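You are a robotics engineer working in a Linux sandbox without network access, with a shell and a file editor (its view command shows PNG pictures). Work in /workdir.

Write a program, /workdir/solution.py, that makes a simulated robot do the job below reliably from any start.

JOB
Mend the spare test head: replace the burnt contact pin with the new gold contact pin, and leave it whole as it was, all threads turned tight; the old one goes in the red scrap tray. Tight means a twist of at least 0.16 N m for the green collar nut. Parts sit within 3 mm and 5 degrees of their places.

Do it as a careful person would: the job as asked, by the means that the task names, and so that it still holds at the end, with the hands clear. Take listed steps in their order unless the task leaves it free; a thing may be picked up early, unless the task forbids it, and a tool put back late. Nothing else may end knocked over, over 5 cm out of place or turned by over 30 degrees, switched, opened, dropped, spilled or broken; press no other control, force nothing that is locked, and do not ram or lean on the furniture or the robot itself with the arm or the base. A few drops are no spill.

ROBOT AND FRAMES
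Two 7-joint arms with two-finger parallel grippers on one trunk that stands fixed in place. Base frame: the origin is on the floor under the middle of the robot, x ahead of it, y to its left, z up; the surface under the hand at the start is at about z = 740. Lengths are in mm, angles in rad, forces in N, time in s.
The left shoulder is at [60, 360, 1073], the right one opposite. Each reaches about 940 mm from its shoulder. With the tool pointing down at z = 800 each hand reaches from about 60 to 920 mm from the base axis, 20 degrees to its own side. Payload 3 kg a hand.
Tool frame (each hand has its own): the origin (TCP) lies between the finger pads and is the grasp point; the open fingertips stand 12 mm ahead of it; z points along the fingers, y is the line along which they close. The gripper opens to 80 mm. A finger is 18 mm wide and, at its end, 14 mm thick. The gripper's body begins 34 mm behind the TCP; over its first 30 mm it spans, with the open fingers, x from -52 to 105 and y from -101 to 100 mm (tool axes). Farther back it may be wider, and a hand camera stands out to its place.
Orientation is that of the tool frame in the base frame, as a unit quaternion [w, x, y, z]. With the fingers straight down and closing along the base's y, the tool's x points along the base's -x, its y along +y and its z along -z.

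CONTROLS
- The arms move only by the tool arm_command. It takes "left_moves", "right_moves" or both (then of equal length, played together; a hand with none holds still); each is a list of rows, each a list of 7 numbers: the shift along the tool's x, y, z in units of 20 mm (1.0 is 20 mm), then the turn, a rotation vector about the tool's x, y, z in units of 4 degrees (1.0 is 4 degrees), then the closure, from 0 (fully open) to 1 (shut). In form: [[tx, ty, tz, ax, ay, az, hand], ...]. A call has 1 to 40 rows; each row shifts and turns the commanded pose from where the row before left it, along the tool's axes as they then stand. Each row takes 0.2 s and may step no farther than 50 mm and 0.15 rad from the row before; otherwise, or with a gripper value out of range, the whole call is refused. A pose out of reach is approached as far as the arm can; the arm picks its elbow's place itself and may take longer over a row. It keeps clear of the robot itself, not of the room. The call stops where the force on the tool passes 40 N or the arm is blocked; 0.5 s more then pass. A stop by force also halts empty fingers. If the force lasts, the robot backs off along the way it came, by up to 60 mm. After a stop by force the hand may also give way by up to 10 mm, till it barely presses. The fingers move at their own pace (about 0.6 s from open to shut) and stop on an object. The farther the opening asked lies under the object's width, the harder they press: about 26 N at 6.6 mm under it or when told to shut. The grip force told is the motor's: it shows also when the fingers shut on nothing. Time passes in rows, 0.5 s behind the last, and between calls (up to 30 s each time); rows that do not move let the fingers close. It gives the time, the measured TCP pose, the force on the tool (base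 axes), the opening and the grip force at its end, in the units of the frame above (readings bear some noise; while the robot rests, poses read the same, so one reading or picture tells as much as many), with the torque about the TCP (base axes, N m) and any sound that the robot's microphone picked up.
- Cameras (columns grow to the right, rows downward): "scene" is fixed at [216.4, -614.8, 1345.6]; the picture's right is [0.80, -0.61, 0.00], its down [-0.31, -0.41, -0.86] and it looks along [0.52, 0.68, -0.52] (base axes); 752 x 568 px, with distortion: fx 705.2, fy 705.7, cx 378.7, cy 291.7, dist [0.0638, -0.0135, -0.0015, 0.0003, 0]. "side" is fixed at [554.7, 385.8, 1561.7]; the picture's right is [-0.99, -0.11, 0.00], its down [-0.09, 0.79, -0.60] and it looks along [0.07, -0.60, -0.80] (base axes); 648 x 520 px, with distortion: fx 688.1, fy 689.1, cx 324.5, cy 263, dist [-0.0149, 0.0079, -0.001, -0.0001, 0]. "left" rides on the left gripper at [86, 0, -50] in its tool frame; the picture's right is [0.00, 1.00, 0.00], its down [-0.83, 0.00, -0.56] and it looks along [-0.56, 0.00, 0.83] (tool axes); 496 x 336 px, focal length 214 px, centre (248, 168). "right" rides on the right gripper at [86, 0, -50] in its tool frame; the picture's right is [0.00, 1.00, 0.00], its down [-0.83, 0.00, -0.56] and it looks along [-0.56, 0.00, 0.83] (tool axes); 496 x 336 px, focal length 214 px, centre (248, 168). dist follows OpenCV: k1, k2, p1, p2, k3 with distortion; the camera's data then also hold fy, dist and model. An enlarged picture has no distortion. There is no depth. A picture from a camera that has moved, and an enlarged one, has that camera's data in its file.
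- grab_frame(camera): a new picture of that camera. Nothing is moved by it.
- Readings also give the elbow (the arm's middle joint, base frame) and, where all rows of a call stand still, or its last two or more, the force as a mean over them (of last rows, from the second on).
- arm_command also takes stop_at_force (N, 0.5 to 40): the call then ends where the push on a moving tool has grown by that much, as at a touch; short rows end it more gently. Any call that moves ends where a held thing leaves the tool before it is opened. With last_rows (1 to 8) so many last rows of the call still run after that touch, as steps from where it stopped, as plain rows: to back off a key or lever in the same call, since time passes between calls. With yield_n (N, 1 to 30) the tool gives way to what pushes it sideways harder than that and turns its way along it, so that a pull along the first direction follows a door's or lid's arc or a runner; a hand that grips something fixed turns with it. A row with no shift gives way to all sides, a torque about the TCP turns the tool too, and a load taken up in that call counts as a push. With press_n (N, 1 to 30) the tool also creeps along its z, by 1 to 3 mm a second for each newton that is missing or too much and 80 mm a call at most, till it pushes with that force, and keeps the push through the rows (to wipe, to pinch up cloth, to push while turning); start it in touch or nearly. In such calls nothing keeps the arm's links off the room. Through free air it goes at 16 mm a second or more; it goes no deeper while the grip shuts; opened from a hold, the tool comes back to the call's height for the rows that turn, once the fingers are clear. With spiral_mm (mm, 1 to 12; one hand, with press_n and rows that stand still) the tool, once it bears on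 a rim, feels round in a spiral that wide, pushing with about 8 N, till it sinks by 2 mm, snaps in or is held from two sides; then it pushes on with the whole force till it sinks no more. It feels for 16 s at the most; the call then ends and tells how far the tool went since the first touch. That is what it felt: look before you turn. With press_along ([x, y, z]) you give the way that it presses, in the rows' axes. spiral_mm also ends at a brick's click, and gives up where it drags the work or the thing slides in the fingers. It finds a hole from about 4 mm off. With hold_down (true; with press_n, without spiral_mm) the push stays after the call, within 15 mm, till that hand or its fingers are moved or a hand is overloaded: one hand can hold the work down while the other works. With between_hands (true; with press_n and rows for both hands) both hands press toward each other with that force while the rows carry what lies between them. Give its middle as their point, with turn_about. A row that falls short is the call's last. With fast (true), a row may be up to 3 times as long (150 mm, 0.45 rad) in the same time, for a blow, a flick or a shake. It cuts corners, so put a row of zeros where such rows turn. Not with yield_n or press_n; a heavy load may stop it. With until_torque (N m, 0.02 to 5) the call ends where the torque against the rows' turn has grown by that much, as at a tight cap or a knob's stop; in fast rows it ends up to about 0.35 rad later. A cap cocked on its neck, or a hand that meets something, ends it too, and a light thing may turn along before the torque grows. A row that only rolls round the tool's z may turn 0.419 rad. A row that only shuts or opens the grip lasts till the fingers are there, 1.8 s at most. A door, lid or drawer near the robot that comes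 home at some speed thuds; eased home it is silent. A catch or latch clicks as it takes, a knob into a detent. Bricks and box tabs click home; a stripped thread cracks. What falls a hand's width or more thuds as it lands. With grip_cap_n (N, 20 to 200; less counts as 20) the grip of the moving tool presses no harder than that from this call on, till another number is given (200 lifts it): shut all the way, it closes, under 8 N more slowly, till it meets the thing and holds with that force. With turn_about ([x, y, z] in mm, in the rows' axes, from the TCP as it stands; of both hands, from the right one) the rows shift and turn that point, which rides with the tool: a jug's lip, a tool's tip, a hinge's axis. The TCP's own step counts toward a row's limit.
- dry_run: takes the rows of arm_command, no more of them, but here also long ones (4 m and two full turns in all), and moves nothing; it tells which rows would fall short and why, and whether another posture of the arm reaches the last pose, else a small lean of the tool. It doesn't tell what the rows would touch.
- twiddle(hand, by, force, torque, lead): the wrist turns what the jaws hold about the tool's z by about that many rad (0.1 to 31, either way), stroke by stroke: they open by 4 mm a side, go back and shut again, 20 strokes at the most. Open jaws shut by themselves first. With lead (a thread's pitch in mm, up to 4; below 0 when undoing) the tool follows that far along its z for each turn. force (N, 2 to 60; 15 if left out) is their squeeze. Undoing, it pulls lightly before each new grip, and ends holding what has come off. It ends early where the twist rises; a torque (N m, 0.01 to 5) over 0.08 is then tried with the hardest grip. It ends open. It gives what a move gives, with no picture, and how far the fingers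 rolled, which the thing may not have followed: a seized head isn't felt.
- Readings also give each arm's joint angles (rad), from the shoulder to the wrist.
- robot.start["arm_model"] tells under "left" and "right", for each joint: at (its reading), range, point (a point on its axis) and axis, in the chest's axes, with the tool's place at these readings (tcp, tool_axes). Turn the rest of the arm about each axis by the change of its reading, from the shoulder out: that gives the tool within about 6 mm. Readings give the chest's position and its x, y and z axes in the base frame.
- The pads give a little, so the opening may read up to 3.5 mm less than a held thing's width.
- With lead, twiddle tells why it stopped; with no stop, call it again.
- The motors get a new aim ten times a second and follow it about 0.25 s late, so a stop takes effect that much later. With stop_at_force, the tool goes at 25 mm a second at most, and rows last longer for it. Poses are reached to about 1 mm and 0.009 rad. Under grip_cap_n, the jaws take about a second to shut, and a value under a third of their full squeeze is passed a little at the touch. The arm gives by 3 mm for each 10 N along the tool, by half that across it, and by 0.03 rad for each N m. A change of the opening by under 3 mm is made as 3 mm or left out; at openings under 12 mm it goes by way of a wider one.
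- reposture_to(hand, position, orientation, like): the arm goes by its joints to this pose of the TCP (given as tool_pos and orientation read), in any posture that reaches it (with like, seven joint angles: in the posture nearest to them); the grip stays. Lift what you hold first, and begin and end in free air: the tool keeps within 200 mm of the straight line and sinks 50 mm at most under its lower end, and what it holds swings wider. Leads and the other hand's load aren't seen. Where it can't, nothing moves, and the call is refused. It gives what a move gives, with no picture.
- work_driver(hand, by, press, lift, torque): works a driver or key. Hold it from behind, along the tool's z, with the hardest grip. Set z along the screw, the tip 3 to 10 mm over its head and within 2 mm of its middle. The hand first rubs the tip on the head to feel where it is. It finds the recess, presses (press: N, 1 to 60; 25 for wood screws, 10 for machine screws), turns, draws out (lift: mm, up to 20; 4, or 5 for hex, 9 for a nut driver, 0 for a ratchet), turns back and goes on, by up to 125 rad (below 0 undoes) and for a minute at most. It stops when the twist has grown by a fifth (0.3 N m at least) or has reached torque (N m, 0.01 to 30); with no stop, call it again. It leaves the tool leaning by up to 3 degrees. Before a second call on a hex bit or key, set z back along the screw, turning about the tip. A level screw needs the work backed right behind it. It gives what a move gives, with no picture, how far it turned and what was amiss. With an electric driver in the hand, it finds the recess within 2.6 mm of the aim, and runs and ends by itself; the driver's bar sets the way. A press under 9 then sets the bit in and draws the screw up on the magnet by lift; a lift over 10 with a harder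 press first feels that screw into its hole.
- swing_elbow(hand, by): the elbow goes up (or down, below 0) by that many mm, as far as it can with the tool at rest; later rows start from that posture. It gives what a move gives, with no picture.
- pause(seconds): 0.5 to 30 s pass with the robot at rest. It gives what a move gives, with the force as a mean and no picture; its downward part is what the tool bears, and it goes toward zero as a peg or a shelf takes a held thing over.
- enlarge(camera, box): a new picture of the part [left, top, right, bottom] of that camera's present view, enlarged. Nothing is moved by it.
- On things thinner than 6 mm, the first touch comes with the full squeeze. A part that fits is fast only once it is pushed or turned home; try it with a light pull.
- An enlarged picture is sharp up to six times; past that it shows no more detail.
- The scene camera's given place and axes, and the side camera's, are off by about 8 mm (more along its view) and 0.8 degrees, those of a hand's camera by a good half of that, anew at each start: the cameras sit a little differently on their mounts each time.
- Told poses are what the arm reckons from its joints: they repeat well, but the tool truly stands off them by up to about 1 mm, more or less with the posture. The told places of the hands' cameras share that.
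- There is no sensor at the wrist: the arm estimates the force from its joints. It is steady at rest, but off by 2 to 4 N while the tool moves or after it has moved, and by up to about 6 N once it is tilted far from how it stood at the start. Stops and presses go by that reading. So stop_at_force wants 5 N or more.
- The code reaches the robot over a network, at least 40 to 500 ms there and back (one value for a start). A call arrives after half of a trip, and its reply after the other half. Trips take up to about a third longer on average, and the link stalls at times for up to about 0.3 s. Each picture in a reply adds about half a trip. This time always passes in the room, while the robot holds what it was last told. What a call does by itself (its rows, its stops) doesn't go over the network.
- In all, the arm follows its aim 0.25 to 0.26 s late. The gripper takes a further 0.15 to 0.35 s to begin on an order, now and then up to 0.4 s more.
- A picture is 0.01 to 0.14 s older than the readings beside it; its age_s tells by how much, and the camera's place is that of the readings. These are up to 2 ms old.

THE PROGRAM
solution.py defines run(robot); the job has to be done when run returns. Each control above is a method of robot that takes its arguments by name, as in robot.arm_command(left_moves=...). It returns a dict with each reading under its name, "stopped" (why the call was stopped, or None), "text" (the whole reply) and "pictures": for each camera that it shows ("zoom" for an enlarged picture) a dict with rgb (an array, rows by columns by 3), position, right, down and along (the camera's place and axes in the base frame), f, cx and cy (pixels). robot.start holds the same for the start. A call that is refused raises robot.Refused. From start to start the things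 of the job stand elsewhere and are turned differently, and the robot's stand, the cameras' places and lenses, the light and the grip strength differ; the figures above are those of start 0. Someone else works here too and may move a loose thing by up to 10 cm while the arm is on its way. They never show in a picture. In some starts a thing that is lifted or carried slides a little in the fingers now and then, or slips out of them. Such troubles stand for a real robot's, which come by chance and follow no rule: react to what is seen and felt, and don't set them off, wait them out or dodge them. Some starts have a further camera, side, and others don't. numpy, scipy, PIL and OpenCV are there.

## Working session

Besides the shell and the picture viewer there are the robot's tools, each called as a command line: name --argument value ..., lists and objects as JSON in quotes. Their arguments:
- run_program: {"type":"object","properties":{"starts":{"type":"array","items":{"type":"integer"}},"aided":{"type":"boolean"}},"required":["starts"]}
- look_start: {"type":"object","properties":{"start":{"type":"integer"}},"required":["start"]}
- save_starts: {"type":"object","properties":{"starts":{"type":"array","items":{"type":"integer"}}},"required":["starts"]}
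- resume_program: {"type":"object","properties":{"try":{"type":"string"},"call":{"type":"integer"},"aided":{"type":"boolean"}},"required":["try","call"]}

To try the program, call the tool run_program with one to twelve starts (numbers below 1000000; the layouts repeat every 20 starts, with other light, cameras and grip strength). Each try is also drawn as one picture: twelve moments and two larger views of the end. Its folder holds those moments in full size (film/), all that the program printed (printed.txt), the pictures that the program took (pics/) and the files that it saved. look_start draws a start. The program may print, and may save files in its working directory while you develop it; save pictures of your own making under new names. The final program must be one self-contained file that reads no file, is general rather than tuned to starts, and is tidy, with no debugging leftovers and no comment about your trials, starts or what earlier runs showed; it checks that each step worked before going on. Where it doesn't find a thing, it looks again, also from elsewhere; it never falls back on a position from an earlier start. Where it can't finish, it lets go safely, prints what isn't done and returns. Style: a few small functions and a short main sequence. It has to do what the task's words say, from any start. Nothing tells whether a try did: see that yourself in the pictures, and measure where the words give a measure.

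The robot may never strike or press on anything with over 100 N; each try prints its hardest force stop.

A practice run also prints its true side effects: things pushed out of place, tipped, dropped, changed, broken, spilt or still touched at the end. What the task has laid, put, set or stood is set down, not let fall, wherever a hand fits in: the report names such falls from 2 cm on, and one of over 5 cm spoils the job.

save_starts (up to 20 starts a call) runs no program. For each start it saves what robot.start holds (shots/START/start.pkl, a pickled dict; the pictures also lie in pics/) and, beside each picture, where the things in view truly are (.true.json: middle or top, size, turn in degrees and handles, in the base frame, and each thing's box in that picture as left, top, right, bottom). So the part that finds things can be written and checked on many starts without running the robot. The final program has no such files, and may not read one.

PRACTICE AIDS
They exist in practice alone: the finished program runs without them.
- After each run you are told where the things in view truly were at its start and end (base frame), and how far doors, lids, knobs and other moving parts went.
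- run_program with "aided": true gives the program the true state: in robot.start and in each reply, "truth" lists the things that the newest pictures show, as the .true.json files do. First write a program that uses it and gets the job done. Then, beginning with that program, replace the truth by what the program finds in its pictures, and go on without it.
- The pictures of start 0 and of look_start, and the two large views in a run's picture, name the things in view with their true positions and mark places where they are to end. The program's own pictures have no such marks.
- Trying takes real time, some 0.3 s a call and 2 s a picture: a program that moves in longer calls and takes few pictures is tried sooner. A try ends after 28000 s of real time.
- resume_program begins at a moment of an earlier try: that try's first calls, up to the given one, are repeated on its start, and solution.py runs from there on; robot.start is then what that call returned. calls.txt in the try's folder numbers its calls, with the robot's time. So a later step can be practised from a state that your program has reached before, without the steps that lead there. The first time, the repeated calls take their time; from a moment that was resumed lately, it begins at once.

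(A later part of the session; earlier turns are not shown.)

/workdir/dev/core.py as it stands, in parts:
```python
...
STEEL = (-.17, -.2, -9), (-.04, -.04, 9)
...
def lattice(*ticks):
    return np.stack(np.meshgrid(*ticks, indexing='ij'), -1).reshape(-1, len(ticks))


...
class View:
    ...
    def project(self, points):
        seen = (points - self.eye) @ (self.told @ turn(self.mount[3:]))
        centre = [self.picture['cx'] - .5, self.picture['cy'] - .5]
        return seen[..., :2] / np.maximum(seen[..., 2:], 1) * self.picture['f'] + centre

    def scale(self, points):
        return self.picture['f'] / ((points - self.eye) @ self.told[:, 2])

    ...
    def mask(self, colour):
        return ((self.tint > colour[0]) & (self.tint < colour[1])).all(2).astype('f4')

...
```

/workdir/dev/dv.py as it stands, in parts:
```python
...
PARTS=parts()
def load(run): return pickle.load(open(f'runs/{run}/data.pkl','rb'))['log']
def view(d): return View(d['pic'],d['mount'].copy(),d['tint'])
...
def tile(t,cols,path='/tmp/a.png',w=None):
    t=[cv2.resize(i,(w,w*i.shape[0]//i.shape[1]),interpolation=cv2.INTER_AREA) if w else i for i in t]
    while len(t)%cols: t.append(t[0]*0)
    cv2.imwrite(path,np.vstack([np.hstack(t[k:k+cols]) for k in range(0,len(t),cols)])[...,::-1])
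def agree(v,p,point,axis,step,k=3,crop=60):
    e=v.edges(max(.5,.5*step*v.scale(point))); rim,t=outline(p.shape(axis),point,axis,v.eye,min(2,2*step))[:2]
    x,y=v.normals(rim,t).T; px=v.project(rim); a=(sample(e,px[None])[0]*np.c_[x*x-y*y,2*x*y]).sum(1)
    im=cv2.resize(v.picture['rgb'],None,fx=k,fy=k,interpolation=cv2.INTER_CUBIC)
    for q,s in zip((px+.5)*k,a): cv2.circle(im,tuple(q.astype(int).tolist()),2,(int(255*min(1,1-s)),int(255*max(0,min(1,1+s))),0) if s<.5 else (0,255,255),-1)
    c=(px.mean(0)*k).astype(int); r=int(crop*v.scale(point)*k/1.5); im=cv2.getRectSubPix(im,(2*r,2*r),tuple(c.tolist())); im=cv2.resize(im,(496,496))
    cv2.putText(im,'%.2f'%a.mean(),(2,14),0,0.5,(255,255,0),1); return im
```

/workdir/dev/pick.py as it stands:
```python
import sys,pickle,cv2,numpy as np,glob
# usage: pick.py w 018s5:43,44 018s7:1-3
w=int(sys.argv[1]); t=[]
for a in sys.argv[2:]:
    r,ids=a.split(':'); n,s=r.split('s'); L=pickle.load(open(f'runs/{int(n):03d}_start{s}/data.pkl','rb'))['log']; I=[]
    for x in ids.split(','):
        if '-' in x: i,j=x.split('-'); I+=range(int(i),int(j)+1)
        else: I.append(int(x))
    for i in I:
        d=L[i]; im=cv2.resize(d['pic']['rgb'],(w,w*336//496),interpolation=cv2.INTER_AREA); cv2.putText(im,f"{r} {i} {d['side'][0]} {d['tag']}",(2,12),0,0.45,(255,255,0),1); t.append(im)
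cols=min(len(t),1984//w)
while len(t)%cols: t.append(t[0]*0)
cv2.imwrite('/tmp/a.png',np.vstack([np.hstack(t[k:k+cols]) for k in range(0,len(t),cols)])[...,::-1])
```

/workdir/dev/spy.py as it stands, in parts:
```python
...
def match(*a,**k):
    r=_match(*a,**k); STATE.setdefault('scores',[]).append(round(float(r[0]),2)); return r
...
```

run_program --starts '[13,14,16]' --aided true

```text
start 13: the program ran to its end; ended at 1751 s after 658 calls; force stops 1, the hardest at 40 N; side effects: none; picture: runs/022_start13/film.png
truly, at the start (base frame, mm): gold contact pin middle [646.0, 274.0, 775.0], turned -59.0 degrees; steel nose sleeve middle [550.0, 90.0, 817.0], turned -90.0 degrees; green collar nut middle [550.0, 90.0, 803.0], turned -90.0 degrees; burnt contact pin middle [550.0, 90.0, 817.0], turned -90.0 degrees; red scrap tray top [560.0, -130.0, 744.0], turned -90.0 degrees; leaflet middle [808.0, -50.0, 873.0], turned -86.0 degrees; spare pin block middle [635.0, 293.0, 750.0], turned -59.0 degrees; red scrap tray middle [560.0, -130.0, 752.0], turned -90.0 degrees
truly, at the end (base frame, mm): gold contact pin middle [550.0, 90.0, 817.0], turned 138.0 degrees; white pin insulator middle [550.0, 89.0, 815.0], turned 80.0 degrees; steel nose sleeve middle [604.0, -32.0, 754.0], turned -108.0 degrees; green collar nut middle [445.0, 67.0, 749.0], turned 89.0 degrees; burnt contact pin middle [559.0, -136.0, 750.0], turned -92.0 degrees; red scrap tray top [560.0, -130.0, 744.0], turned -90.0 degrees; spare pin block middle [635.0, 293.0, 750.0], turned -59.0 degrees
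ose sleeve: right NONE spot [549.6  91.7 802. ] n 1 lee 60 dry 34
1531.1 #202 plan nose sleeve: right grasp [518.5 109.6 761.4] [120.4 -45. ] touch 32 spot [464. -16. 740.] n 12 lee 60 dry 35
1538.8 #203 confirm nose sleeve: False [0.06] mid [515.6 109.5 758.1] tilt 75.8 | err [-88.4 141.5   4.1] true tilt 95
Trying again: the nose sleeve has moved.
1555.2 #206 scan nose sleeve: [550.  92. 802.] 24 cpu 7 -> 0.00  
1571.8 #209 scan nose sleeve: [518. 110. 740.] 70 cpu 29 -> 0.43 mid [516.1 111.4 760.2] tilt 109.3 | err [-87.9 143.4   6.2] true tilt 95 0.50/180 0.50/180 0.46/8 0.45/9 0.43/109 0.42/74
1610.5 #212 scan nose sleeve: [513. 112. 744.] 24 cpu 14 -> 0.48 mid [514.  110.6 762.9] tilt 73.1 | err [-90.  142.6   8.9] true tilt 95 0.48/73 0.48/72 0.41/113 0.40/73 0.36/78 0.35/74
1610.5 #212 seek nose sleeve: mid [514.  110.6 762.9] tilt 73.1 | err [-90.  142.6   8.9] true tilt 95
1627.0 #213 plan nose sleeve: right NONE spot [464. -16. 740.] n 12 lee 10 dry 35
1627.0 #213 plan nose sleeve: right NONE spot [549.6  91.7 802. ] n 1 lee 10 dry 35
1627.0 #213 plan nose sleeve: right grasp [516.8 110.6 766.6] [150.1 -45. ] touch 21 spot [464. -16. 740.] n 12 lee 60 dry 36
1635.6 #214 confirm nose sleeve: False [0.07] mid [514.  110.6 762.9] tilt 73.1 | err [-90.  142.6   8.9] true tilt 95
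Trying again: the nose sleeve has moved.
1652.8 #217 scan nose sleeve: [550.  92. 802.] 24 cpu 7 -> 0.00  
1669.1 #220 scan nose sleeve: [517. 111. 740.] 70 cpu 25 -> 0.49 mid [516.1 110.9 758.8] tilt 69.1 | err [-87.9 142.9   4.8] true tilt 95 0.49/69 0.48/180 0.44/8 0.44/73 0.42/10 0.41/163
1703.6 #223 scan nose sleeve: [519. 111. 740.] 24 cpu 17 -> 0.47 mid [519.5  82.4 746.3] tilt 68.4 | err [-84.5 114.4  -7.7] true tilt 95 0.47/68 0.46/74 0.46/74 0.40/73 0.35/82 0.35/76
1731.3 #226 scan nose sleeve: [387. 111. 740.] 70 cpu 13 -> 0.30 mid [313.4 126.3 758.5] tilt 88.2 | err [-290.6  158.3    4.5] true tilt 95 0.30/88 0.30/88 0.29/88 0.29/87 0.28/87
1731.3 #226 seek nose sleeve: mid [519.5  82.4 746.3] tilt 68.4 | err [-84.5 114.4  -7.7] true tilt 95
1746.6 #227 plan nose sleeve: right NONE spot [464. -16. 740.] n 12 lee 10 dry 36
1746.6 #227 plan nose sleeve: right NONE spot [549.6  91.7 802. ] n 1 lee 10 dry 36
1746.6 #227 plan nose sleeve: right NONE spot [464. -16. 740.] n 12 lee 60 dry 36
1746.6 #227 plan nose sleeve: right NONE spot [549.6  91.7 802. ] n 1 lee 60 dry 36
Stopped: the nose sleeve is out of reach. Not done: fit the nose sleeve, tighten the collar nut.

start 14: the program ran to its end; ended at 1421 s after 585 calls; force stops 0; side effects: none; picture: runs/022_start14/film.png
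truly, at the start (base frame, mm): gold contact pin middle [613.0, 285.0, 775.0], turned -104.0 degrees; steel nose sleeve middle [550.0, 90.0, 817.0], turned -90.0 degrees; green collar nut middle [550.0, 90.0, 803.0], turned -90.0 degrees; burnt contact pin middle [550.0, 90.0, 817.0], turned -90.0 degrees; red scrap tray top [560.0, -130.0, 744.0], turned -90.0 degrees; red scrap tray middle [560.0, -130.0, 752.0], turned -90.0 degrees; spare pin block middle [618.0, 306.0, 750.0], turned -104.0 degrees; leaflet middle [776.0, -73.0, 873.0], turned -76.0 degrees
truly, at the end (base frame, mm): gold contact pin middle [550.0, 90.0, 817.0], turned 137.0 degrees; white pin insulator middle [550.0, 90.0, 815.0], turned 91.0 degrees; steel nose sleeve middle [485.0, 38.0, 758.0], turned -41.0 degrees; green collar nut middle [441.0, 76.0, 749.0], turned 89.0 degrees; burnt contact pin middle [542.0, -101.0, 750.0], turned 66.0 degrees; red scrap tray top [560.0, -130.0, 744.0], turned -90.0 degrees; spare pin block middle [618.0, 306.0, 750.0], turned -104.0 degrees
: w 24.9 hold [ 0.1 -0.1  0.4]
  DROP nose sleeve at [-35.6 -37.5 825.2] [0.  0.2]
Trying again: the nose sleeve slipped out of the fingers.
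1214.9 #187 scan nose sleeve: [513.  53. 740.] 70 cpu 32 -> 0.49 mid [515.1 108.2 756.6] tilt 75.4 | err [30.1 70.2 -1.4] true tilt 137 0.49/75 0.48/180 0.47/180 0.44/8 0.44/13 0.38/79
1253.6 #190 scan nose sleeve: [518. 108. 739.] 24 cpu 14 -> 0.45 mid [514.8 109.1 757.3] tilt 75.8 | err [29.8 71.1 -0.7] true tilt 137 0.45/76 0.45/75 0.45/74 0.41/110 0.41/110 0.38/76
1276.3 #193 scan nose sleeve: [549.  90. 802.] 24 cpu 7 -> 0.00  
1291.7 #196 scan nose sleeve: [383.  53. 740.] 70 cpu 12 -> 0.29 mid [313.   85.5 757.7] tilt 87.6 | err [-172.    47.5   -0.3] true tilt 137 0.29/87 0.29/87 0.28/88 0.28/87 0.28/87 0.28/85
1312.1 #199 scan nose sleeve: [513. -77. 740.] 70 cpu 0 -> 0.00  
1312.1 #199 seek nose sleeve: mid [514.8 109.1 757.3] tilt 75.8 | err [29.8 71.1 -0.7] true tilt 137
1314.9 #200 plan nose sleeve: right NONE spot [549.1  90.1 802. ] n 1 lee 10 dry 29
1314.9 #200 plan nose sleeve: right NONE spot [440. 160. 740.] n 12 lee 10 dry 29
1314.9 #200 plan nose sleeve: right NONE spot [549.1  90.1 802. ] n 1 lee 60 dry 29
1314.9 #200 plan nose sleeve: right grasp [517.7 109.2 760.6] [120.4 -45. ] touch 33 spot [440. 160. 740.] n 12 lee 60 dry 30
1321.4 #201 confirm nose sleeve: False [0.08] mid [514.8 109.1 757.3] tilt 75.8 | err [29.8 71.1 -0.7] true tilt 137
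Trying again: the nose sleeve has moved.
1335.6 #204 scan nose sleeve: [549.  90. 802.] 24 cpu 10 -> 0.00  
1353.8 #207 scan nose sleeve: [518. 109. 740.] 70 cpu 29 -> 0.50 mid [516.6 104.1 751.1] tilt 73.5 | err [31.6 66.1 -6.9] true tilt 137 0.50/73 0.47/180 0.47/180 0.46/8 0.46/0 0.42/108
1390.5 #210 scan nose sleeve: [519. 104. 733.] 24 cpu 13 -> 0.48 mid [518.8  87.1 744.3] tilt 71.9 | err [ 33.8  49.1 -13.7] true tilt 137 0.48/71 0.45/75 0.45/75 0.40/108 0.37/80
1412.1 #213 scan nose sleeve: [388. 109. 740.] 70 cpu 3 -> 0.00  
1412.1 #213 seek nose sleeve: mid [518.8  87.1 744.3] tilt 71.9 | err [ 33.8  49.1 -13.7] true tilt 137
1416.9 #214 plan nose sleeve: right NONE spot [549.1  90.1 802. ] n 1 lee 10 dry 30
1416.9 #214 plan nose sleeve: right NONE spot [432. 160. 740.] n 12 lee 10 dry 30
1416.9 #214 plan nose sleeve: right NONE spot [549.1  90.1 802. ] n 1 lee 60 dry 30
1416.9 #214 plan nose sleeve: right NONE spot [432. 160. 740.] n 12 lee 60 dry 30
Stopped: the nose sleeve is out of reach. Not done: fit the nose sleeve, tighten the collar nut.

start 16: the program ran to its end; ended at 303 s after 110 calls; force stops 0; side effects: probe head on the floor; picture: runs/022_start16/film.png
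truly, at the start (base frame, mm): gold contact pin middle [495.0, 47.0, 775.0], turned -118.0 degrees; steel nose sleeve middle [600.0, -60.0, 817.0], turned -90.0 degrees; green collar nut middle [600.0, -60.0, 803.0], turned -90.0 degrees; burnt contact pin middle [600.0, -60.0, 817.0], turned -90.0 degrees; red scrap tray top [610.0, -280.0, 744.0], turned -90.0 degrees; leaflet middle [774.0, -305.0, 873.0], turned -89.0 degrees; red scrap tray middle [610.0, -280.0, 752.0], turned -90.0 degrees; spare pin block middle [506.0, 66.0, 750.0], turned -118.0 degrees
truly, at the end (base frame, mm): gold contact pin middle [495.0, 47.0, 775.0], turned -118.0 degrees; white pin insulator middle [600.0, -60.0, 815.0], turned -92.0 degrees; steel nose sleeve middle [597.0, 181.0, 14.0], turned 13.0 degrees; green collar nut middle [513.0, -71.0, 749.0], turned 157.0 degrees; burnt contact pin middle [600.0, -60.0, 817.0], turned -90.0 degrees; red scrap tray top [610.0, -280.0, 744.0], turned -90.0 degrees; red scrap tray middle [610.0, -280.0, 752.0], turned -90.0 degrees
 0.1  0.4 -7.8] true tilt 0
  56.6 #19 scan gold pin: [600.  90. 740.] 70 cpu 5 -> 0.00  
  70.9 #22 scan gold pin: [600. -60. 788.] 24 cpu 0 -> 0.00  
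  83.8 #25 scan gold pin: [470.  90. 740.] 70 cpu 2 -> 0.64 mid [495.6  47.1 774.9] tilt 0.0 | err [ 0.6  0.1 -0.1] true tilt 0 0.64/0*
  96.6 #28 scan gold pin: [496.  47. 746.] 24 cpu 5 -> 0.69 mid [495.6  47.1 775.2] tilt 0.0 | err [0.6 0.1 0.2] true tilt 0 0.69/0* 0.68/0* 0.67/0*
  96.6 #28 seek gold pin: mid [495.6  47.1 775.2] tilt 0.0 | err [0.6 0.1 0.2] true tilt 0
 109.2 #29 confirm collar nut: True [0.52] mid [601.  -59.9 802.5] tilt 0.0 | err [ 1.   0.1 -0.5] true tilt 0
 109.2 #30 plan collar nut: right grasp [601.  -59.9 813.5] [0. 0.] touch 0 spot [496. -76. 740.] n 1 lee 10 dry 1
 113.5 #31 confirm collar nut: True [0.56] mid [601.4 -59.7 802.5] tilt 0.0 | err [ 1.4  0.3 -0.5] true tilt 0
      twiddle -31 t 193.6 [600.3, -60.8, 817.8] w 60.4 rolled  -16.93 strokes: 6
      twiddle -31 t 212.5 [600.5, -59.9, 824.1] w 38.4 rolled  -3.142 strokes: 2 stopped: it has come off its thread and is still held
 218.6 #31 pick collar nut: w 38.4 hold [ 0.4 -0.5  0.5]
  DROP collar nut at [-70.2 -10.8 824.7] [82.8 -0. ]
Trying again: the collar nut slipped out of the fingers.
 243.6 #34 scan collar nut: [531. -70. 740.] 70 cpu 9 -> 0.91 mid [514.4 -70.4 747.9] tilt 0.0 | err [ 1.4  0.6 -1.1] true tilt 0 0.91/0* 0.91/0* 0.72/180* 0.71/180* 0.34/68* 0.34/112*
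 262.6 #37 scan collar nut: [514. -70. 739.] 24 cpu 8 -> 0.91 mid [514.3 -70.5 748.2] tilt 0.0 | err [ 1.3  0.5 -0.8] true tilt 0 0.91/0* 0.91/0* 0.64/180* 0.64/180* 0.36/63* 0.33/63*
 262.6 #37 seek collar nut: mid [514.3 -70.5 748.2] tilt 0.0 | err [ 1.3  0.5 -0.8] true tilt 0
 275.3 #39 confirm nose sleeve: True [0.63] mid [601.3 -59.2 816.5] tilt 0.0 | err [ 1.3  0.8 -0.5] true tilt 0
 275.3 #40 plan nose sleeve: right grasp [601.3 -59.2 819.5] [0. 0.] touch 0 spot [ 504. -152.  740.] n 1 lee 10 dry 3
 279.9 #41 confirm nose sleeve: True [0.67] mid [601.3 -59.5 816.5] tilt 0.0 | err [ 1.3  0.5 -0.5] true tilt 0
 290.9 #41 pick nose sleeve: w 24.7 hold [-0.3  0.   0.4]
  DROP nose sleeve at [-36.9 -34.6 881.8] [ 21.7 -25.9]
Trying again: the nose sleeve slipped out of the fingers.
Stopped: ON THE FLOOR. Not done: take off the nose sleeve, take off the insulator, scrap the burnt pin, fit the gold pin, fit the insulator, fit the nose sleeve, tighten the collar nut.
      ** truth steel nose sleeve [589.0, 198.0, 19.0] -> [597.0, 181.0, 14.0] tilt 95
```

```bash
cd /workdir; for s in 13 14; do echo == $s; grep -E "DROP|scan|Trying|truth|NONE|stop|touch [1-9]" runs/022_start$s/printed.txt | cut -c1-215 | head -75; done
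```

```text
== 13
  58.0 #19 scan gold pin: [550. 241. 740.] 70 cpu 4 -> 0.00  
  72.1 #22 scan gold pin: [550.  91. 788.] 24 cpu 0 -> 0.00  
  85.0 #25 scan gold pin: [420. 241. 740.] 70 cpu 0 -> 0.00  
  98.8 #28 scan gold pin: [550. 111. 740.] 70 cpu 0 -> 0.00  
 111.9 #31 scan gold pin: [550. 371. 740.] 70 cpu 0 -> 0.00  
 122.6 #34 scan gold pin: [680. 241. 740.] 70 cpu 2 -> 0.51 mid [646.3 275.  775.9] tilt 0.0 | err [0.3 1.  0.9] true tilt 0 0.51/0*
 135.2 #37 scan gold pin: [646. 275. 747.] 24 cpu 2 -> 0.63 mid [646.1 275.4 776.3] tilt 0.0 | err [0.1 1.4 1.3] true tilt 0 0.63/0*
      twiddle -31 t 247.1 [549.1, 90.2, 824.6] w 39.2 rolled  -3.142 strokes: 2 stopped: it has come off its thread and is still held
  DROP insulator at [-108.2   64.   792.6] [-0.2 -0.5]
Trying again: the insulator slipped out of the fingers.
 367.4 #55 scan insulator: [441. 156. 740.] 70 cpu 6 -> 0.90 mid [441.1 156.7 753.6] tilt 0.0 | err [0.1 1.7 0.6] true tilt 0 0.90/0* 0.74/180* 0.39/91*
 382.2 #58 scan insulator: [441. 157. 741.] 24 cpu 4 -> 0.90 mid [441.3 156.7 753.3] tilt 0.0 | err [0.3 1.7 0.3] true tilt 0 0.90/0* 0.74/180* 0.35/90*
      ** truth burnt contact pin [562.0, -128.0, 763.0] -> [559.0, -136.0, 750.0] tilt 90
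 446.4 #67 scan burnt pin: [ 560. -126.  740.] 70 cpu 14 -> 0.73 mid [ 559.3 -134.1  750.4] tilt 90.3 | err [0.3 1.9 0.4] true tilt 90 0.73/90* 0.51/77* 0.38/91*
 469.9 #70 scan burnt pin: [ 559. -134.  745.] 24 cpu 8 -> 0.69 mid [ 559.1 -134.1  750.7] tilt 90.3 | err [0.1 1.9 0.7] true tilt 90 0.69/90* 0.59/88* 0.44/105 0.36/92*
      stop 508.9 from [645.9 274.7 776.4] of 26 [562.5, 114.1, 844.8] F [0.7, 1.1, 0.3] w 0.0 stopped in row 25 (left hand): the held thing left the tool; the commanded pose is now the 
Trying again: the gold pin slipped out of the fingers.
 525.0 #77 scan gold pin: [550.  91. 788.] 24 cpu 3 -> 0.00  
 537.5 #80 scan gold pin: [562. 114. 740.] 70 cpu 6 -> 0.60 mid [569.  130.9 780.1] tilt 0.0 | err [-1.   1.9  1.1] true tilt 0 0.60/0* 0.60/0* 0.30/180
 553.9 #83 scan gold pin: [569. 131. 751.] 24 cpu 9 -> 0.68 mid [569.2 131.4 780. ] tilt 0.0 | err [-0.8  2.4  1. ] true tilt 0 0.68/0* 0.64/0* 0.64/0* 0.63/0* 0.33/180 0.33/180
 566.2 #84 plan gold pin: right grasp [569.2 131.4 780.5] [30.  0.] touch 7 spot [549.6  91.7 788.3] n 1 lee 10 dry 11
Trying again: the fingers did not get around the gold pin.
 585.4 #87 plan gold pin: right grasp [569.  131.  780.5] [90.  0.] touch 7 spot [549.6  91.7 788.3] n 1 lee 10 dry 12
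Trying again: the fingers did not get around the gold pin.
 607.2 #90 plan gold pin: right grasp [569.1 130.8 780.5] [60. 30.] touch 8 spot [376. 116. 740.] n 4 lee 10 dry 13
Trying again: the gold pin has moved.
 627.8 #94 scan gold pin: [550.  92. 788.] 24 cpu 2 -> 0.00  
 638.8 #97 scan gold pin: [569. 131. 740.] 70 cpu 10 -> 0.61 mid [569.3 131.2 779.9] tilt 0.0 | err [-0.7  2.2  0.9] true tilt 0 0.61/0* 0.60/0* 0.59/0* 0.59/0* 0.31/180 0.30/180
 659.5 #100 scan gold pin: [569. 131. 751.] 24 cpu 9 -> 0.66 mid [569.1 131.4 780. ] tilt 0.0 | err [-0.9  2.4  1. ] true tilt 0 0.66/0* 0.66/0* 0.65/0* 0.32/180 0.31/180 0.30/180
 671.2 #101 plan gold pin: right grasp [569.1 131.4 780.5] [60. 15.] touch 7 spot [376. 116. 740.] n 4 lee 10 dry 14
      ** truth gold contact pin [570.0, 129.0, 779.0] -> [576.0, 130.0, 780.0] tilt 6
      ** truth gold contact pin [377.0, 115.0, 758.0] -> [381.0, 115.0, 746.0] tilt 90
      ** truth gold contact pin [381.0, 115.0, 746.0] -> [361.0, 43.0, 746.0] tilt 90
Trying again: the gold pin has moved.
 731.7 #109 scan gold pin: [381. 116. 740.] 70 cpu 12 -> 0.58 mid [361.5  40.8 747.4] tilt 91.2 | err [0.5 1.8 1.4] true tilt 90 0.58/91* 0.58/91* 0.46/72 0.44/60 0.43/66* 0.39/67
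 753.1 #112 scan gold pin: [361.  40. 741.] 24 cpu 8 -> 0.68 mid [360.9  40.7 747.3] tilt 90.1 | err [-0.1  1.7  1.3] true tilt 90 0.68/90* 0.55/88* 0.40/96* 0.35/89
      stop 798.5 from [554.1  82.3 832.6] of 3 [554.0, 81.9, 820.9] F [1.4, 2.1, 0.6] w 10.4 stopped in row 3 (right hand): it sank and bears again, or is held from two sides; the commanded pose is now the measured 
  DROP insulator at [-64.5  38.7 795.4] [-75.2  21.8]
Trying again: the insulator slipped out of the fingers.
 858.4 #123 scan insulator: [486. 130. 740.] 70 cpu 11 -> 0.66 mid [488.7  86.  750.6] tilt 90.5 | err [-0.3  2.   1.6] true tilt 90 0.66/90* 0.65/91* 0.36/14* 0.27/90
 879.2 #126 scan insulator: [491.  89. 741.] 24 cpu 4 -> 0.67 mid [488.7  85.7 750. ] tilt 90.8 | err [-0.3  1.7  1. ] true tilt 90 0.67/90* 0.65/91* 0.45/28*
 886.1 #127 plan insulator: right NONE spot [549.6  91.7 802. ] n 1 lee 10 dry 20
 886.1 #127 plan insulator: right NONE spot [388.   8. 740.] n 12 lee 10 dry 20
 886.1 #127 plan insulator: right NONE spot [549.6  91.7 802. ] n 1 lee 60 dry 20
 886.1 #127 plan insulator: right grasp [490.8  88.5 756.2] [23.8 15. ] touch 13 spot [388.   8. 740.] n 12 lee 60 dry 21
Trying again: the fingers did not get around the insulator.
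 906.0 #130 plan insulator: right NONE spot [549.6  91.7 802. ] n 1 lee 10 dry 21
 906.0 #130 plan insulator: right NONE spot [388.   8. 740.] n 12 lee 10 dry 21
 906.0 #130 plan insulator: right NONE spot [549.6  91.7 802. ] n 1 lee 60 dry 21
 906.0 #130 plan insulator: right grasp [490.6  88.2 756.2] [-6.2 15. ] touch 15 spot [388.   8. 740.] n 12 lee 60 dry 22
 950.8 #134 scan insulator: [388.   8. 740.] 70 cpu 10 -> 0.70 mid [383.9  13.7 750.1] tilt 90.5 | err [-0.1  1.7  1.1] true tilt 90 0.70/91* 0.70/90* 0.41/163* 0.36/24 0.36/149
 969.6 #137 scan insulator: [382.  11. 740.] 24 cpu 4 -> 0.73 mid [383.9  14.  750.4] tilt 91.0 | err [-0.1  2.   1.4] true tilt 90 0.73/91* 0.72/90* 0.40/12*
 976.7 #138 plan insulator: right grasp [385.7  17.1 757.6] [ 60.8 -30. ] touch 4 spot [549.6  91.7 802. ] n 1 lee 10 dry 24
      stop 1013.7 from [543.4  93.4 863.1] of 3 [541.9, 95.6, 838.2] F [-3.5, 1.0, 1.2] w 18.0 stopped in row 3 (right hand): it sank and bears again, or is held from two sides; the commanded pose is now the measure
Trying again: the insulator stopped 18 mm short.
      stop 1047.8 from [543.1  93.4 863.4] of 3 [542.0, 93.1, 863.2] F [-2.2, 3.3, 5.6] w 17.5 None 
Trying again: the insulator stopped 42 mm short.
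      stop 1068.6 from [391.  123.5 841.3] of 37 [391.6, 124.3, 798.6] F [-2.0, 2.2, 1.6] w 17.5 stopped in row 25 (right hand): the force on the tool passed its limit at 40 N (the readin 
Trying again: the insulator stopped 40 mm short.
      stop 1099.7 from [390.9  -3.5 931.3] of 15 [390.9, 4.5, 905.0] F [-1.4, 0.2, -0.3] w 0.0 stopped in row 10 (right hand): the held thing left the tool; the commanded pose is now th 
Trying again: the insulator slipped out of the fingers.
1109.3 #149 scan insulator: [391.   4. 740.] 70 cpu 13 -> 0.76 mid [392.8   7.  749.5] tilt 90.6 | err [-0.2  1.   0.5] true tilt 90 0.76/90* 0.71/90* 0.49/161* 0.40/23 0.40/19 0.36/180
1131.7 #152 scan insulator: [393.   3. 740.] 24 cpu 4 -> 0.74 mid [393.    7.  749.4] tilt 91.3 | err [0.  1.  0.4] true tilt 90 0.74/91* 0.71/86* 0.45/162*
      stop 1175.4 from [554.1  87.9 837. ] of 3 [555.6, 87.4, 818.9] F [0.6, 1.1, 2.9] w 17.6 stopped in row 3 (right hand): it sank and bears again, or is held from two sides; the commanded pose is now the measured
  DROP nose sleeve at [-69.2 -83.3 798.8] [-18.1  25. ]
Trying again: the nose sleeve slipped out of the fingers.
1222.2 #163 scan nose sleeve: [481.   8. 740.] 70 cpu 15 -> 0.00  
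1246.2 #166 scan nose sleeve: [550.  92. 802.] 24 cpu 8 -> 0.00  
1264.2 #169 scan nose sleeve: [351.   8. 740.] 70 cpu 13 -> 0.00  0.27/86
1287.0 #172 scan nose sleeve: [ 481. -122.  740.] 70 cpu 1 -> 0.00  
1299.5 #175 scan nose sleeve: [481. 138. 740.] 70 cpu 23 -> 0.45 mid [517.3 141.5 750.1] tilt 69.1 | err [-86.7 173.5  -3.9] true tilt 95 0.45/69 0.45/69 0.36/153 0.28/66 0.27/64
1332.1 #178 scan nose sleeve: [520. 142. 732.] 24 cpu 8 -> 0.39 mid [518.2 142.6 749.3] tilt 74.8 | err [-85.8 174.6  -4.7] true tilt 95 0.39/74 0.29/70 0.28/76
1354.2 #181 scan nose sleeve: [611.   8. 740.] 70 cpu 17 -> 0.34 mid [605.7 -33.1 742. ] tilt 116.0 | err [  1.7  -1.1 -12. ] true tilt 95 0.39/180 0.37/11 0.34/115 0.33/87 0.33/101 0.32/180*
1381.7 #184 scan nose sleeve: [604. -35. 725.] 24 cpu 11 -> 0.33 mid [599.2 -45.4 758.7] tilt 95.2 | err [ -4.8 -13.4   4.7] true tilt 95 0.33/95 0.30/97 0.30/96 0.27/12
1403.6 #187 scan nose sleeve: [ 351. -122.  740.] 70 cpu 7 -> 0.00  0.27/86
== 14
  45.8 #19 scan gold pin: [549. 240. 740.] 70 cpu 8 -> 0.59 mid [612.  285.5 775.5] tilt 0.0 | err [-1.   0.5  0.5] true tilt 0 0.59/0* 0.59/0*
  57.5 #22 scan gold pin: [612. 285. 746.] 24 cpu 2 -> 0.59 mid [612.9 285.3 775.1] tilt 0.0 | err [-0.1  0.3  0.1] true tilt 0 0.59/0*
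      twiddle -31 t 163.5 [549.8, 88.9, 824.6] w 39.2 rolled  -3.142 strokes: 2 stopped: it has come off its thread and is still held
  DROP insulator at [ -6.1   3.2 876.6] [ 40.7 -21.6]
Trying again: the insulator slipped out of the fingers.
 258.3 #40 scan insulator: [549.  90. 802.] 24 cpu 12 -> 0.32 mid [529.   89.1 815.7] tilt 87.4 | err [183.  -98.9  66.7] true tilt 90 0.32/87 0.30/84 0.27/90 0.27/84
 276.1 #43 scan insulator: [543.  93. 740.] 70 cpu 23 -> 0.31 mid [553.9 125.1 752.7] tilt 85.7 | err [207.9 -62.9   3.7] true tilt 90 0.36/168 0.36/166 0.35/14 0.35/12 0.31/85 0.30/98
 307.4 #46 scan insulator: [557. 123. 742.] 24 cpu 13 -> 0.33 mid [535.4 140.2 747.2] tilt 111.1 | err [189.4 -47.8  -1.8] true tilt 90 0.33/111 0.32/163 0.30/68 0.30/160 0.29/91 0.28/90
 329.1 #49 scan insulator: [413.  93. 740.] 70 cpu 1 -> 0.00  
 339.0 #52 scan insulator: [543. -37. 740.] 70 cpu 6 -> 0.44 mid [517.4  34.5 744.7] tilt 101.2 | err [ 171.4 -153.5   -4.3] true tilt 90 0.44/101 0.36/80 0.31/164
 353.2 #55 scan insulator: [514.  34. 733.] 24 cpu 8 -> 0.42 mid [518.8  34.5 744.1] tilt 109.0 | err [ 172.8 -153.5   -4.9] true tilt 90 0.42/109 0.34/86 0.29/17 0.29/15 0.28/87
 372.0 #58 scan insulator: [543. 223. 740.] 70 cpu 7 -> 0.38 mid [587.7 141.2 743.4] tilt 100.3 | err [241.7 -46.8  -5.6] true tilt 90 0.38/100 0.37/101 0.34/80 0.32/77 0.32/166
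 388.0 #61 scan insulator: [588. 145. 732.] 24 cpu 7 -> 0.32 mid [586.7 142.2 742.7] tilt 94.7 | err [240.7 -45.8  -6.3] true tilt 90 0.32/94 0.30/87 0.29/87 0.28/89
 407.5 #64 scan insulator: [673.  93. 740.] 70 cpu 14 -> 0.42 mid [645.7  87.5 762.4] tilt 80.9 | err [ 299.7 -100.5   13.4] true tilt 90 0.42/80 0.31/98 0.30/93 0.27/86 0.27/16
 429.9 #67 scan insulator: [649.  88. 751.] 24 cpu 10 -> 0.39 mid [645.9  85.1 764.3] tilt 71.7 | err [ 299.9 -102.9   15.3] true tilt 90 0.39/71 0.35/71 0.34/109 0.28/88
  DROP burnt pin at [   7.5 -166.5  801.7] [-35.5  37.1]
Trying again: the burnt pin slipped out of the fingers.
 476.8 #74 scan burnt pin: [557. -76. 740.] 70 cpu 17 -> 0.65 mid [ 541.4 -100.9  750.1] tilt 90.1 | err [-0.6  0.1  0.1] true tilt 90 0.65/90* 0.37/81 0.37/101 0.34/96* 0.34/108 0.33/108
 500.6 #77 scan burnt pin: [ 541. -101.  744.] 24 cpu 8 -> 0.67 mid [ 541.3 -101.1  750.3] tilt 89.9 | err [-0.7 -0.1  0.3] true tilt 90 0.67/89* 0.66/89* 0.41/104 0.34/96* 0.32/95
  DROP gold pin at [ 25.1  79.6 806.6] [ -8.9 -20.6]
Trying again: the gold pin slipped out of the fingers.
 545.8 #84 scan gold pin: [574. 170. 740.] 70 cpu 12 -> 0.60 mid [606.5 165.2 746.2] tilt 89.7 | err [0.5 0.2 0.2] true tilt 90 0.60/89* 0.60/89* 0.44/80* 0.44/79* 0.41/89 0.36/65
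 566.2 #87 scan gold pin: [607. 165. 740.] 24 cpu 11 -> 0.59 mid [606.5 165.1 745.7] tilt 89.6 | err [ 0.5  0.1 -0.3] true tilt 90 0.59/89* 0.57/93* 0.45/82* 0.45/79* 0.36/81 0.34/88
 579.4 #88 plan gold pin: left grasp [607.  165.1 756.6] [ -8.7 -30. ] touch 8 spot [549.3  90.  788.3] n 1 lee 10 dry 12
      ** truth leaflet [776.0, -73.0, 873.0] -> [782.0, -72.0, 873.0] tilt 0
Trying again: the fingers did not get around the gold pin.
 597.8 #91 plan gold pin: left grasp [607.  165.2 756.6] [ -8.7 -30. ] touch 9 spot [549.3  90.  788.3] n 1 lee 10 dry 14
Trying again: the fingers did not get around the gold pin.
      ** truth leaflet [783.0, -72.0, 873.0] -> [790.0, -73.0, 873.0] tilt 0
Trying again: the fingers did not get around the gold pin.
      ** truth gold contact pin [606.0, 165.0, 746.0] -> [615.0, 177.0, 747.0] tilt 90
 676.1 #101 scan gold pin: [448. 172. 740.] 70 cpu 15 -> 0.67 mid [436.8 172.5 745.8] tilt 89.6 | err [-0.2  0.5 -0.2] true tilt 90 0.67/89* 0.66/91* 0.52/88 0.41/98* 0.41/97 0.39/100
 696.3 #104 scan gold pin: [436. 172. 740.] 24 cpu 6 -> 0.69 mid [436.9 172.5 746. ] tilt 89.9 | err [-0.1  0.5  0. ] true tilt 90 0.69/89* 0.39/95
      stop 733.0 from [556.   99.9 830.2] of 3 [554.8, 100.6, 818.0] F [1.3, -1.8, 3.8] w 10.6 stopped in row 3 (left hand): it sank and bears again, or is held from two sides; the commanded pose is now the measured
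 747.9 #111 plan insulator: right NONE spot [549.1  90.1 802. ] n 1 lee 10 dry 20
 747.9 #111 plan insulator: right NONE spot [384.  16. 740.] n 12 lee 10 dry 20
 747.9 #111 plan insulator: right grasp [517.3  35.  748.3] [ 0.6 30. ] touch 56 spot [549.1  90.1 802. ] n 1 lee 60 dry 21
Trying again: the insulator has moved.
 763.2 #115 scan insulator: [517.  35. 740.] 70 cpu 20 -> 0.35 mid [458.7  -7.4 761.3] tilt 26.3 | err [ 112.7 -195.4   12.3] true tilt 90 0.47/26 0.44/19 0.44/154 0.42/157 0.36/99 0.34/87
 790.6 #118 scan insulator: [457.  -7. 746.] 24 cpu 4 -> 0.29 mid [452.5  -7.7 753. ] tilt 0.0 | err [ 106.5 -195.7    4. ] true tilt 90 0.39/0 0.35/167 0.33/89
 803.8 #121 scan insulator: [549.  90. 802.] 24 cpu 10 -> 0.29 mid [528.   89.4 817.5] tilt 87.4 | err [182.  -98.6  68.5] true tilt 90 0.29/87 0.28/89
 822.3 #124 scan insulator: [387.  35. 740.] 70 cpu 7 -> 0.31 mid [456.2  -5.7 762.5] tilt 24.4 | err [ 110.2 -193.7   13.5] true tilt 90 0.42/24 0.39/159 0.38/13 0.37/169 0.28/92
 838.1 #127 scan insulator: [455.  -7. 748.] 24 cpu 7 -> 0.28 mid [452.4  -7.7 752.9] tilt 0.0 | err [ 106.4 -195.7    3.9] true tilt 90 0.37/0 0.36/180 0.36/170 0.35/0 0.34/89 0.33/92
 853.7 #130 scan insulator: [517. -95. 740.] 70 cpu 0 -> 0.00  
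 864.0 #133 scan insulator: [517. 165. 740.] 70 cpu 18 -> 0.42 mid [516.7 145.7 744.4] tilt 99.8 | err [170.7 -42.3  -4.6] true tilt 90 0.42/99 0.37/99 0.35/79 0.34/93 0.34/85 0.32/93
 890.4 #136 scan insulator: [513. 146. 733.] 24 cpu 7 -> 0.39 mid [517.2 146.4 742.2] tilt 99.0 | err [171.2 -41.6  -6.8] true tilt 90 0.39/98 0.33/83 0.33/81 0.31/89 0.29/100
 909.3 #139 scan insulator: [647.  35. 740.] 70 cpu 12 -> 0.38 mid [676.6  91.8 757.8] tilt 73.5 | err [330.6 -96.2   8.8] true tilt 90 0.38/73 0.37/92 0.35/83 0.31/180
 930.3 #142 scan insulator: [680.  92. 745.] 24 cpu 7 -> 0.38 mid [675.2  99.7 765.6] tilt 73.3 | err [329.2 -88.3  16.6] true tilt 90 0.38/73 0.36/78 0.33/91 0.28/91
 946.1 #145 scan insulator: [387. -95. 740.] 70 cpu 1 -> 0.00  
 951.8 #146 plan insulator: left NONE spot [549.3  90.  802. ] n 1 lee 10 dry 21
 951.8 #146 plan insulator: left NONE spot [444. 156. 740.] n 12 lee 10 dry 21
 951.8 #146 plan insulator: left grasp [513.7 146.3 748. ] [-179.5  -30. ] touch 44 spot [549.3  90.  802. ] n 1 lee 60 dry 23
Trying again: the insulator has moved.
 972.5 #150 scan insulator: [514. 146. 740.] 70 cpu 22 -> 0.42 mid [515.3 145.8 747.1] tilt 100.8 | err [169.3 -42.2  -1.9] true tilt 90 0.42/100 0.36/83 0.34/89 0.32/95 0.32/102 0.31/91
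1002.7 #153 scan insulator: [512. 146. 736.] 24 cpu 6 -> 0.39 mid [516.6 146.2 743.9] tilt 99.1 | err [170.6 -41.8  -5.1] true tilt 90 0.39/99 0.31/93 0.31/78 0.29/85 0.28/102
1021.1 #156 scan insulator: [549.  90. 802.] 24 cpu 10 -> 0.29 mid [528.4  89.9 817.6] tilt 90.1 | err [182.4 -98.1  68.6] true tilt 90 0.29/90 0.28/85
1041.2 #159 scan insulator: [384. 146. 740.] 70 cpu 4 -> 0.77 mid [344.5 188.2 748.3] tilt 93.0 | err [-1.5  0.2 -0.7] true tilt 90 0.77/93* 0.69/87* 0.44/11
1054.2 #162 scan insulator: [347. 191. 738.] 24 cpu 3 -> 0.71 mid [344.9 188.4 748.3] tilt 91.2 | err [-1.1  0.4 -0.7] true tilt 90 0.71/91* 0.68/91* 0.38/15*
  DROP insulator at [-189.1   97.1  790.8] [11.8  0.3]
Trying again: the insulator slipped out of the fingers.
1089.5 #167 scan insulator: [360. 187. 740.] 70 cpu 4 -> 0.00  
1103.3 #170 scan insulator: [360.  57. 740.] 70 cpu 2 -> 0.00  
1115.3 #173 scan insulator: [360. 317. 740.] 70 cpu 7 -> 0.74 mid [340.2 273.  748.6] tilt 90.0 | err [ 1.2 -0.  -0.4] true tilt 90 0.74/89* 0.68/90* 0.32/104*
1130.9 #176 scan insulator: [344. 274. 739.] 24 cpu 5 -> 0.71 mid [339.9 272.6 749. ] tilt 88.8 | err [ 0.9 -0.4 -0. ] true tilt 90 0.71/88* 0.66/91* 0.42/19*
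  DROP nose sleeve at [-35.6 -37.5 825.2] [0.  0.2]
Trying again: the nose sleeve slipped out of the fingers.
1214.9 #187 scan nose sleeve: [513.  53. 740.] 70 cpu 32 -> 0.49 mid [515.1 108.2 756.6] tilt 75.4 | err [30.1 70.2 -1.4] true tilt 137 0.49/75 0.48/180 0.47/180 0.44/8 0.44/13 0.38/79
1253.6 #190 scan nose sleeve: [518. 108. 739.] 24 cpu 14 -> 0.45 mid [514.8 109.1 757.3] tilt 75.8 | err [29.8 71.1 -0.7] true tilt 137 0.45/76 0.45/75 0.45/74 0.41/110 0.41/110 0.38/76
1276.3 #193 scan nose sleeve: [549.  90. 802.] 24 cpu 7 -> 0.00  
1291.7 #196 scan nose sleeve: [383.  53. 740.] 70 cpu 12 -> 0.29 mid [313.   85.5 757.7] tilt 87.6 | err [-172.    47.5   -0.3] true tilt 137 0.29/87 0.29/87 0.28/88 0.28/87 0.28/87 0.28/85
1312.1 #199 scan nose sleeve: [513. -77. 740.] 70 cpu 0 -> 0.00  
1314.9 #200 plan nose sleeve: right NONE spot [549.1  90.1 802. ] n 1 lee 10 dry 29
1314.9 #200 plan nose sleeve: right NONE spot [440. 160. 740.] n 12 lee 10 dry 29
1314.9 #200 plan nose sleeve: right NONE spot [549.1  90.1 802. ] n 1 lee 60 dry 29
1314.9 #200 plan nose sleeve: right grasp [517.7 109.2 760.6] [120.4 -45. ] touch 33 spot [440. 160. 740.] n 12 lee 60 dry 30
```

```bash
cd /workdir && python dev/pick.py 496 22s13:178-183 22s14:184-186 22s13:134-136 && python - <<'E'
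import json,glob
f=sorted(glob.glob('shots/*/pics/*scene*.true.json'))
print(len(f)); 
d=json.load(open(f[0])); print(json.dumps(d)[:2500])
E
```

```text
20
{"time_s": 0.0, "things": [{"name": "gold contact pin", "centre": [613.0, 59.0, 775.0], "size": [12.0, 12.0, 59.0], "yaw": -109.0, "tilt": 0, "foot_top_z": [746.0, 805.0], "box": [309, 335, 318, 365]}, {"name": "steel nose sleeve", "centre": [700.0, -10.0, 817.0], "size": [29.0, 29.0, 29.0], "yaw": -90.0, "tilt": 0, "foot_top_z": [802.0, 831.0], "box": [386, 315, 406, 338]}, {"name": "green collar nut", "centre": [700.0, -10.0, 803.0], "size": [40.0, 40.0, 17.0], "yaw": -90.0, "tilt": 0, "foot_top_z": [794.0, 811.0], "box": [381, 326, 411, 351]}, {"name": "burnt contact pin", "centre": [700.0, -10.0, 817.0], "size": [12.0, 12.0, 59.0], "yaw": -90.0, "tilt": 0, "foot_top_z": [788.0, 847.0], "box": [394, 309, 398, 321]}, {"name": "red scrap tray", "top": [710.0, -230.0, 744.0], "size": [120.0, 90.0], "yaw": -90.0}, {"name": "red scrap tray", "centre": [710.0, -230.0, 752.0], "size": [130.0, 100.0, 24.0], "yaw": -90.0, "tilt": 0, "foot_top_z": [740.0, 764.0], "box": [453, 405, 594, 517]}, {"name": "spare pin block", "centre": [620.0, 80.0, 750.0], "size": [90.0, 44.0, 20.0], "yaw": -109.0, "tilt": 0, "foot_top_z": [740.0, 760.0], "box": [288, 334, 334, 387]}, {"name": "leaflet", "centre": [940.0, -203.0, 873.0], "size": [420.0, 193.0, 265.0], "yaw": -102.0, "tilt": 0, "foot_top_z": [740.0, 1005.0], "box": [479, 163, 772, 514]}]}
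```

View /tmp/a.png

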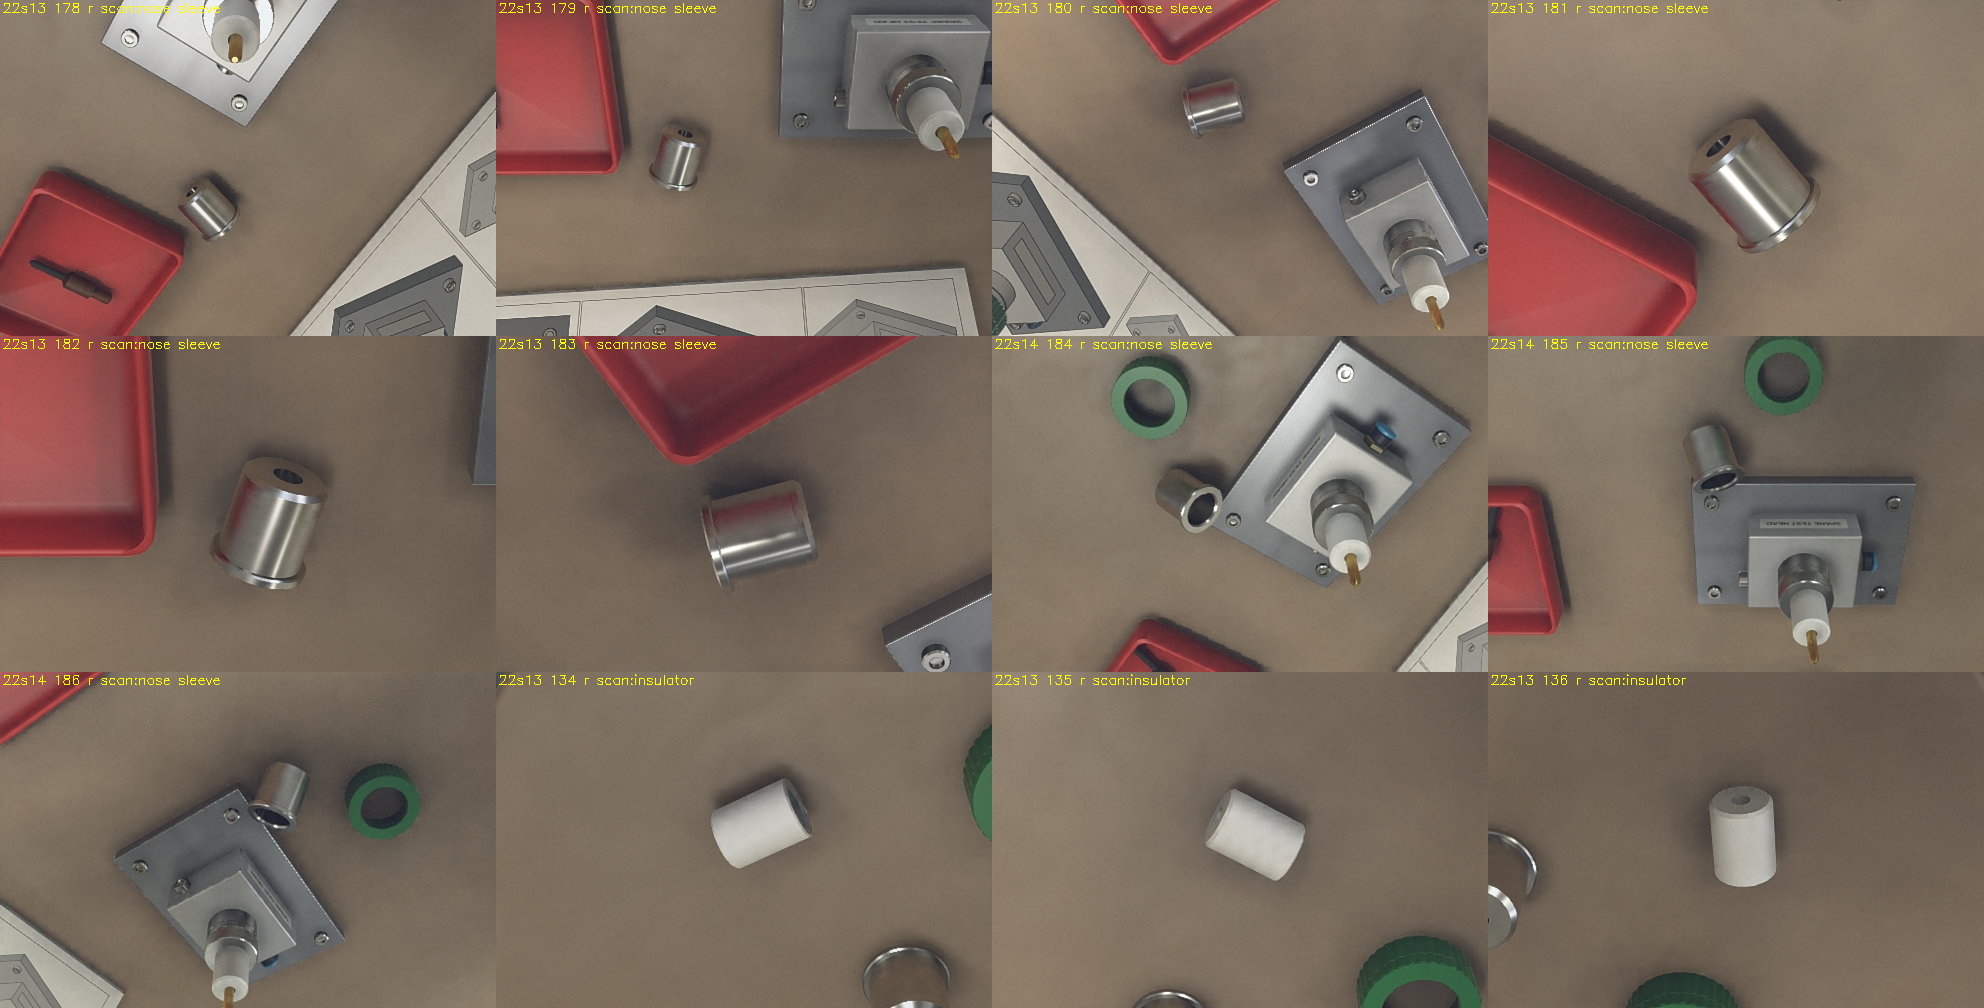

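```bash
cd /workdir && cat > /tmp/t1.py <<'E'
import sys; sys.path.insert(0,'dev')
from dv import *
L=load('022_start13'); p=PARTS['nose sleeve']
vs=[view(L[i]) for i in (181,182,183)]
t=np.radians(95); m=np.array([604,-30.5,755.])
axes=[np.array([np.sin(t)*np.cos(a),np.sin(t)*np.sin(a),np.cos(t)]) for a in np.arange(0,6.28,.05)]
for st in 2,1,.5:
    s,q,b=match(vs,p,[(m-p.middle*a,a) for a in axes],lattice(*[np.arange(-2,2.1,.5)]*3),st); print(st,s,q+p.middle*b,b,[match([v],p,[(q,b)],np.zeros((1,3)),st)[0] for v in vs])
T=[agree(v,p,q,b,1,crop=36) for v in vs]+[agree(vs[1],p,q,b,2,crop=36)]
for v in vs+[vs[1]]:
    m=v.mask(STEEL); c=v.project(q); r=int(24*v.scale(q)); T.append(cv2.resize(cv2.getRectSubPix(np.dstack([m*255]*3).astype('u1'),(2*r,2*r),tuple(c.tolist())),(496,496)))
tile(T,4)
E
python /tmp/t1.py
```

```text
2 0.30438419837194797 [603.5 -30.5 755. ] [-0.95  0.29 -0.09] [np.float64(0.35022598209555994), np.float64(0.3308997536392571), np.float64(0.22651627624520496)]
1 0.44111337710126824 [603.5 -31.  755. ] [-0.95  0.29 -0.09] [np.float64(0.48964072876555687), np.float64(0.474292511912781), np.float64(0.35607038359166765)]
0.5 0.47922810773794305 [604. -31. 754.] [-0.95  0.29 -0.09] [np.float64(0.5947711591724949), np.float64(0.5253971697060565), np.float64(0.3175503777582739)]
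```

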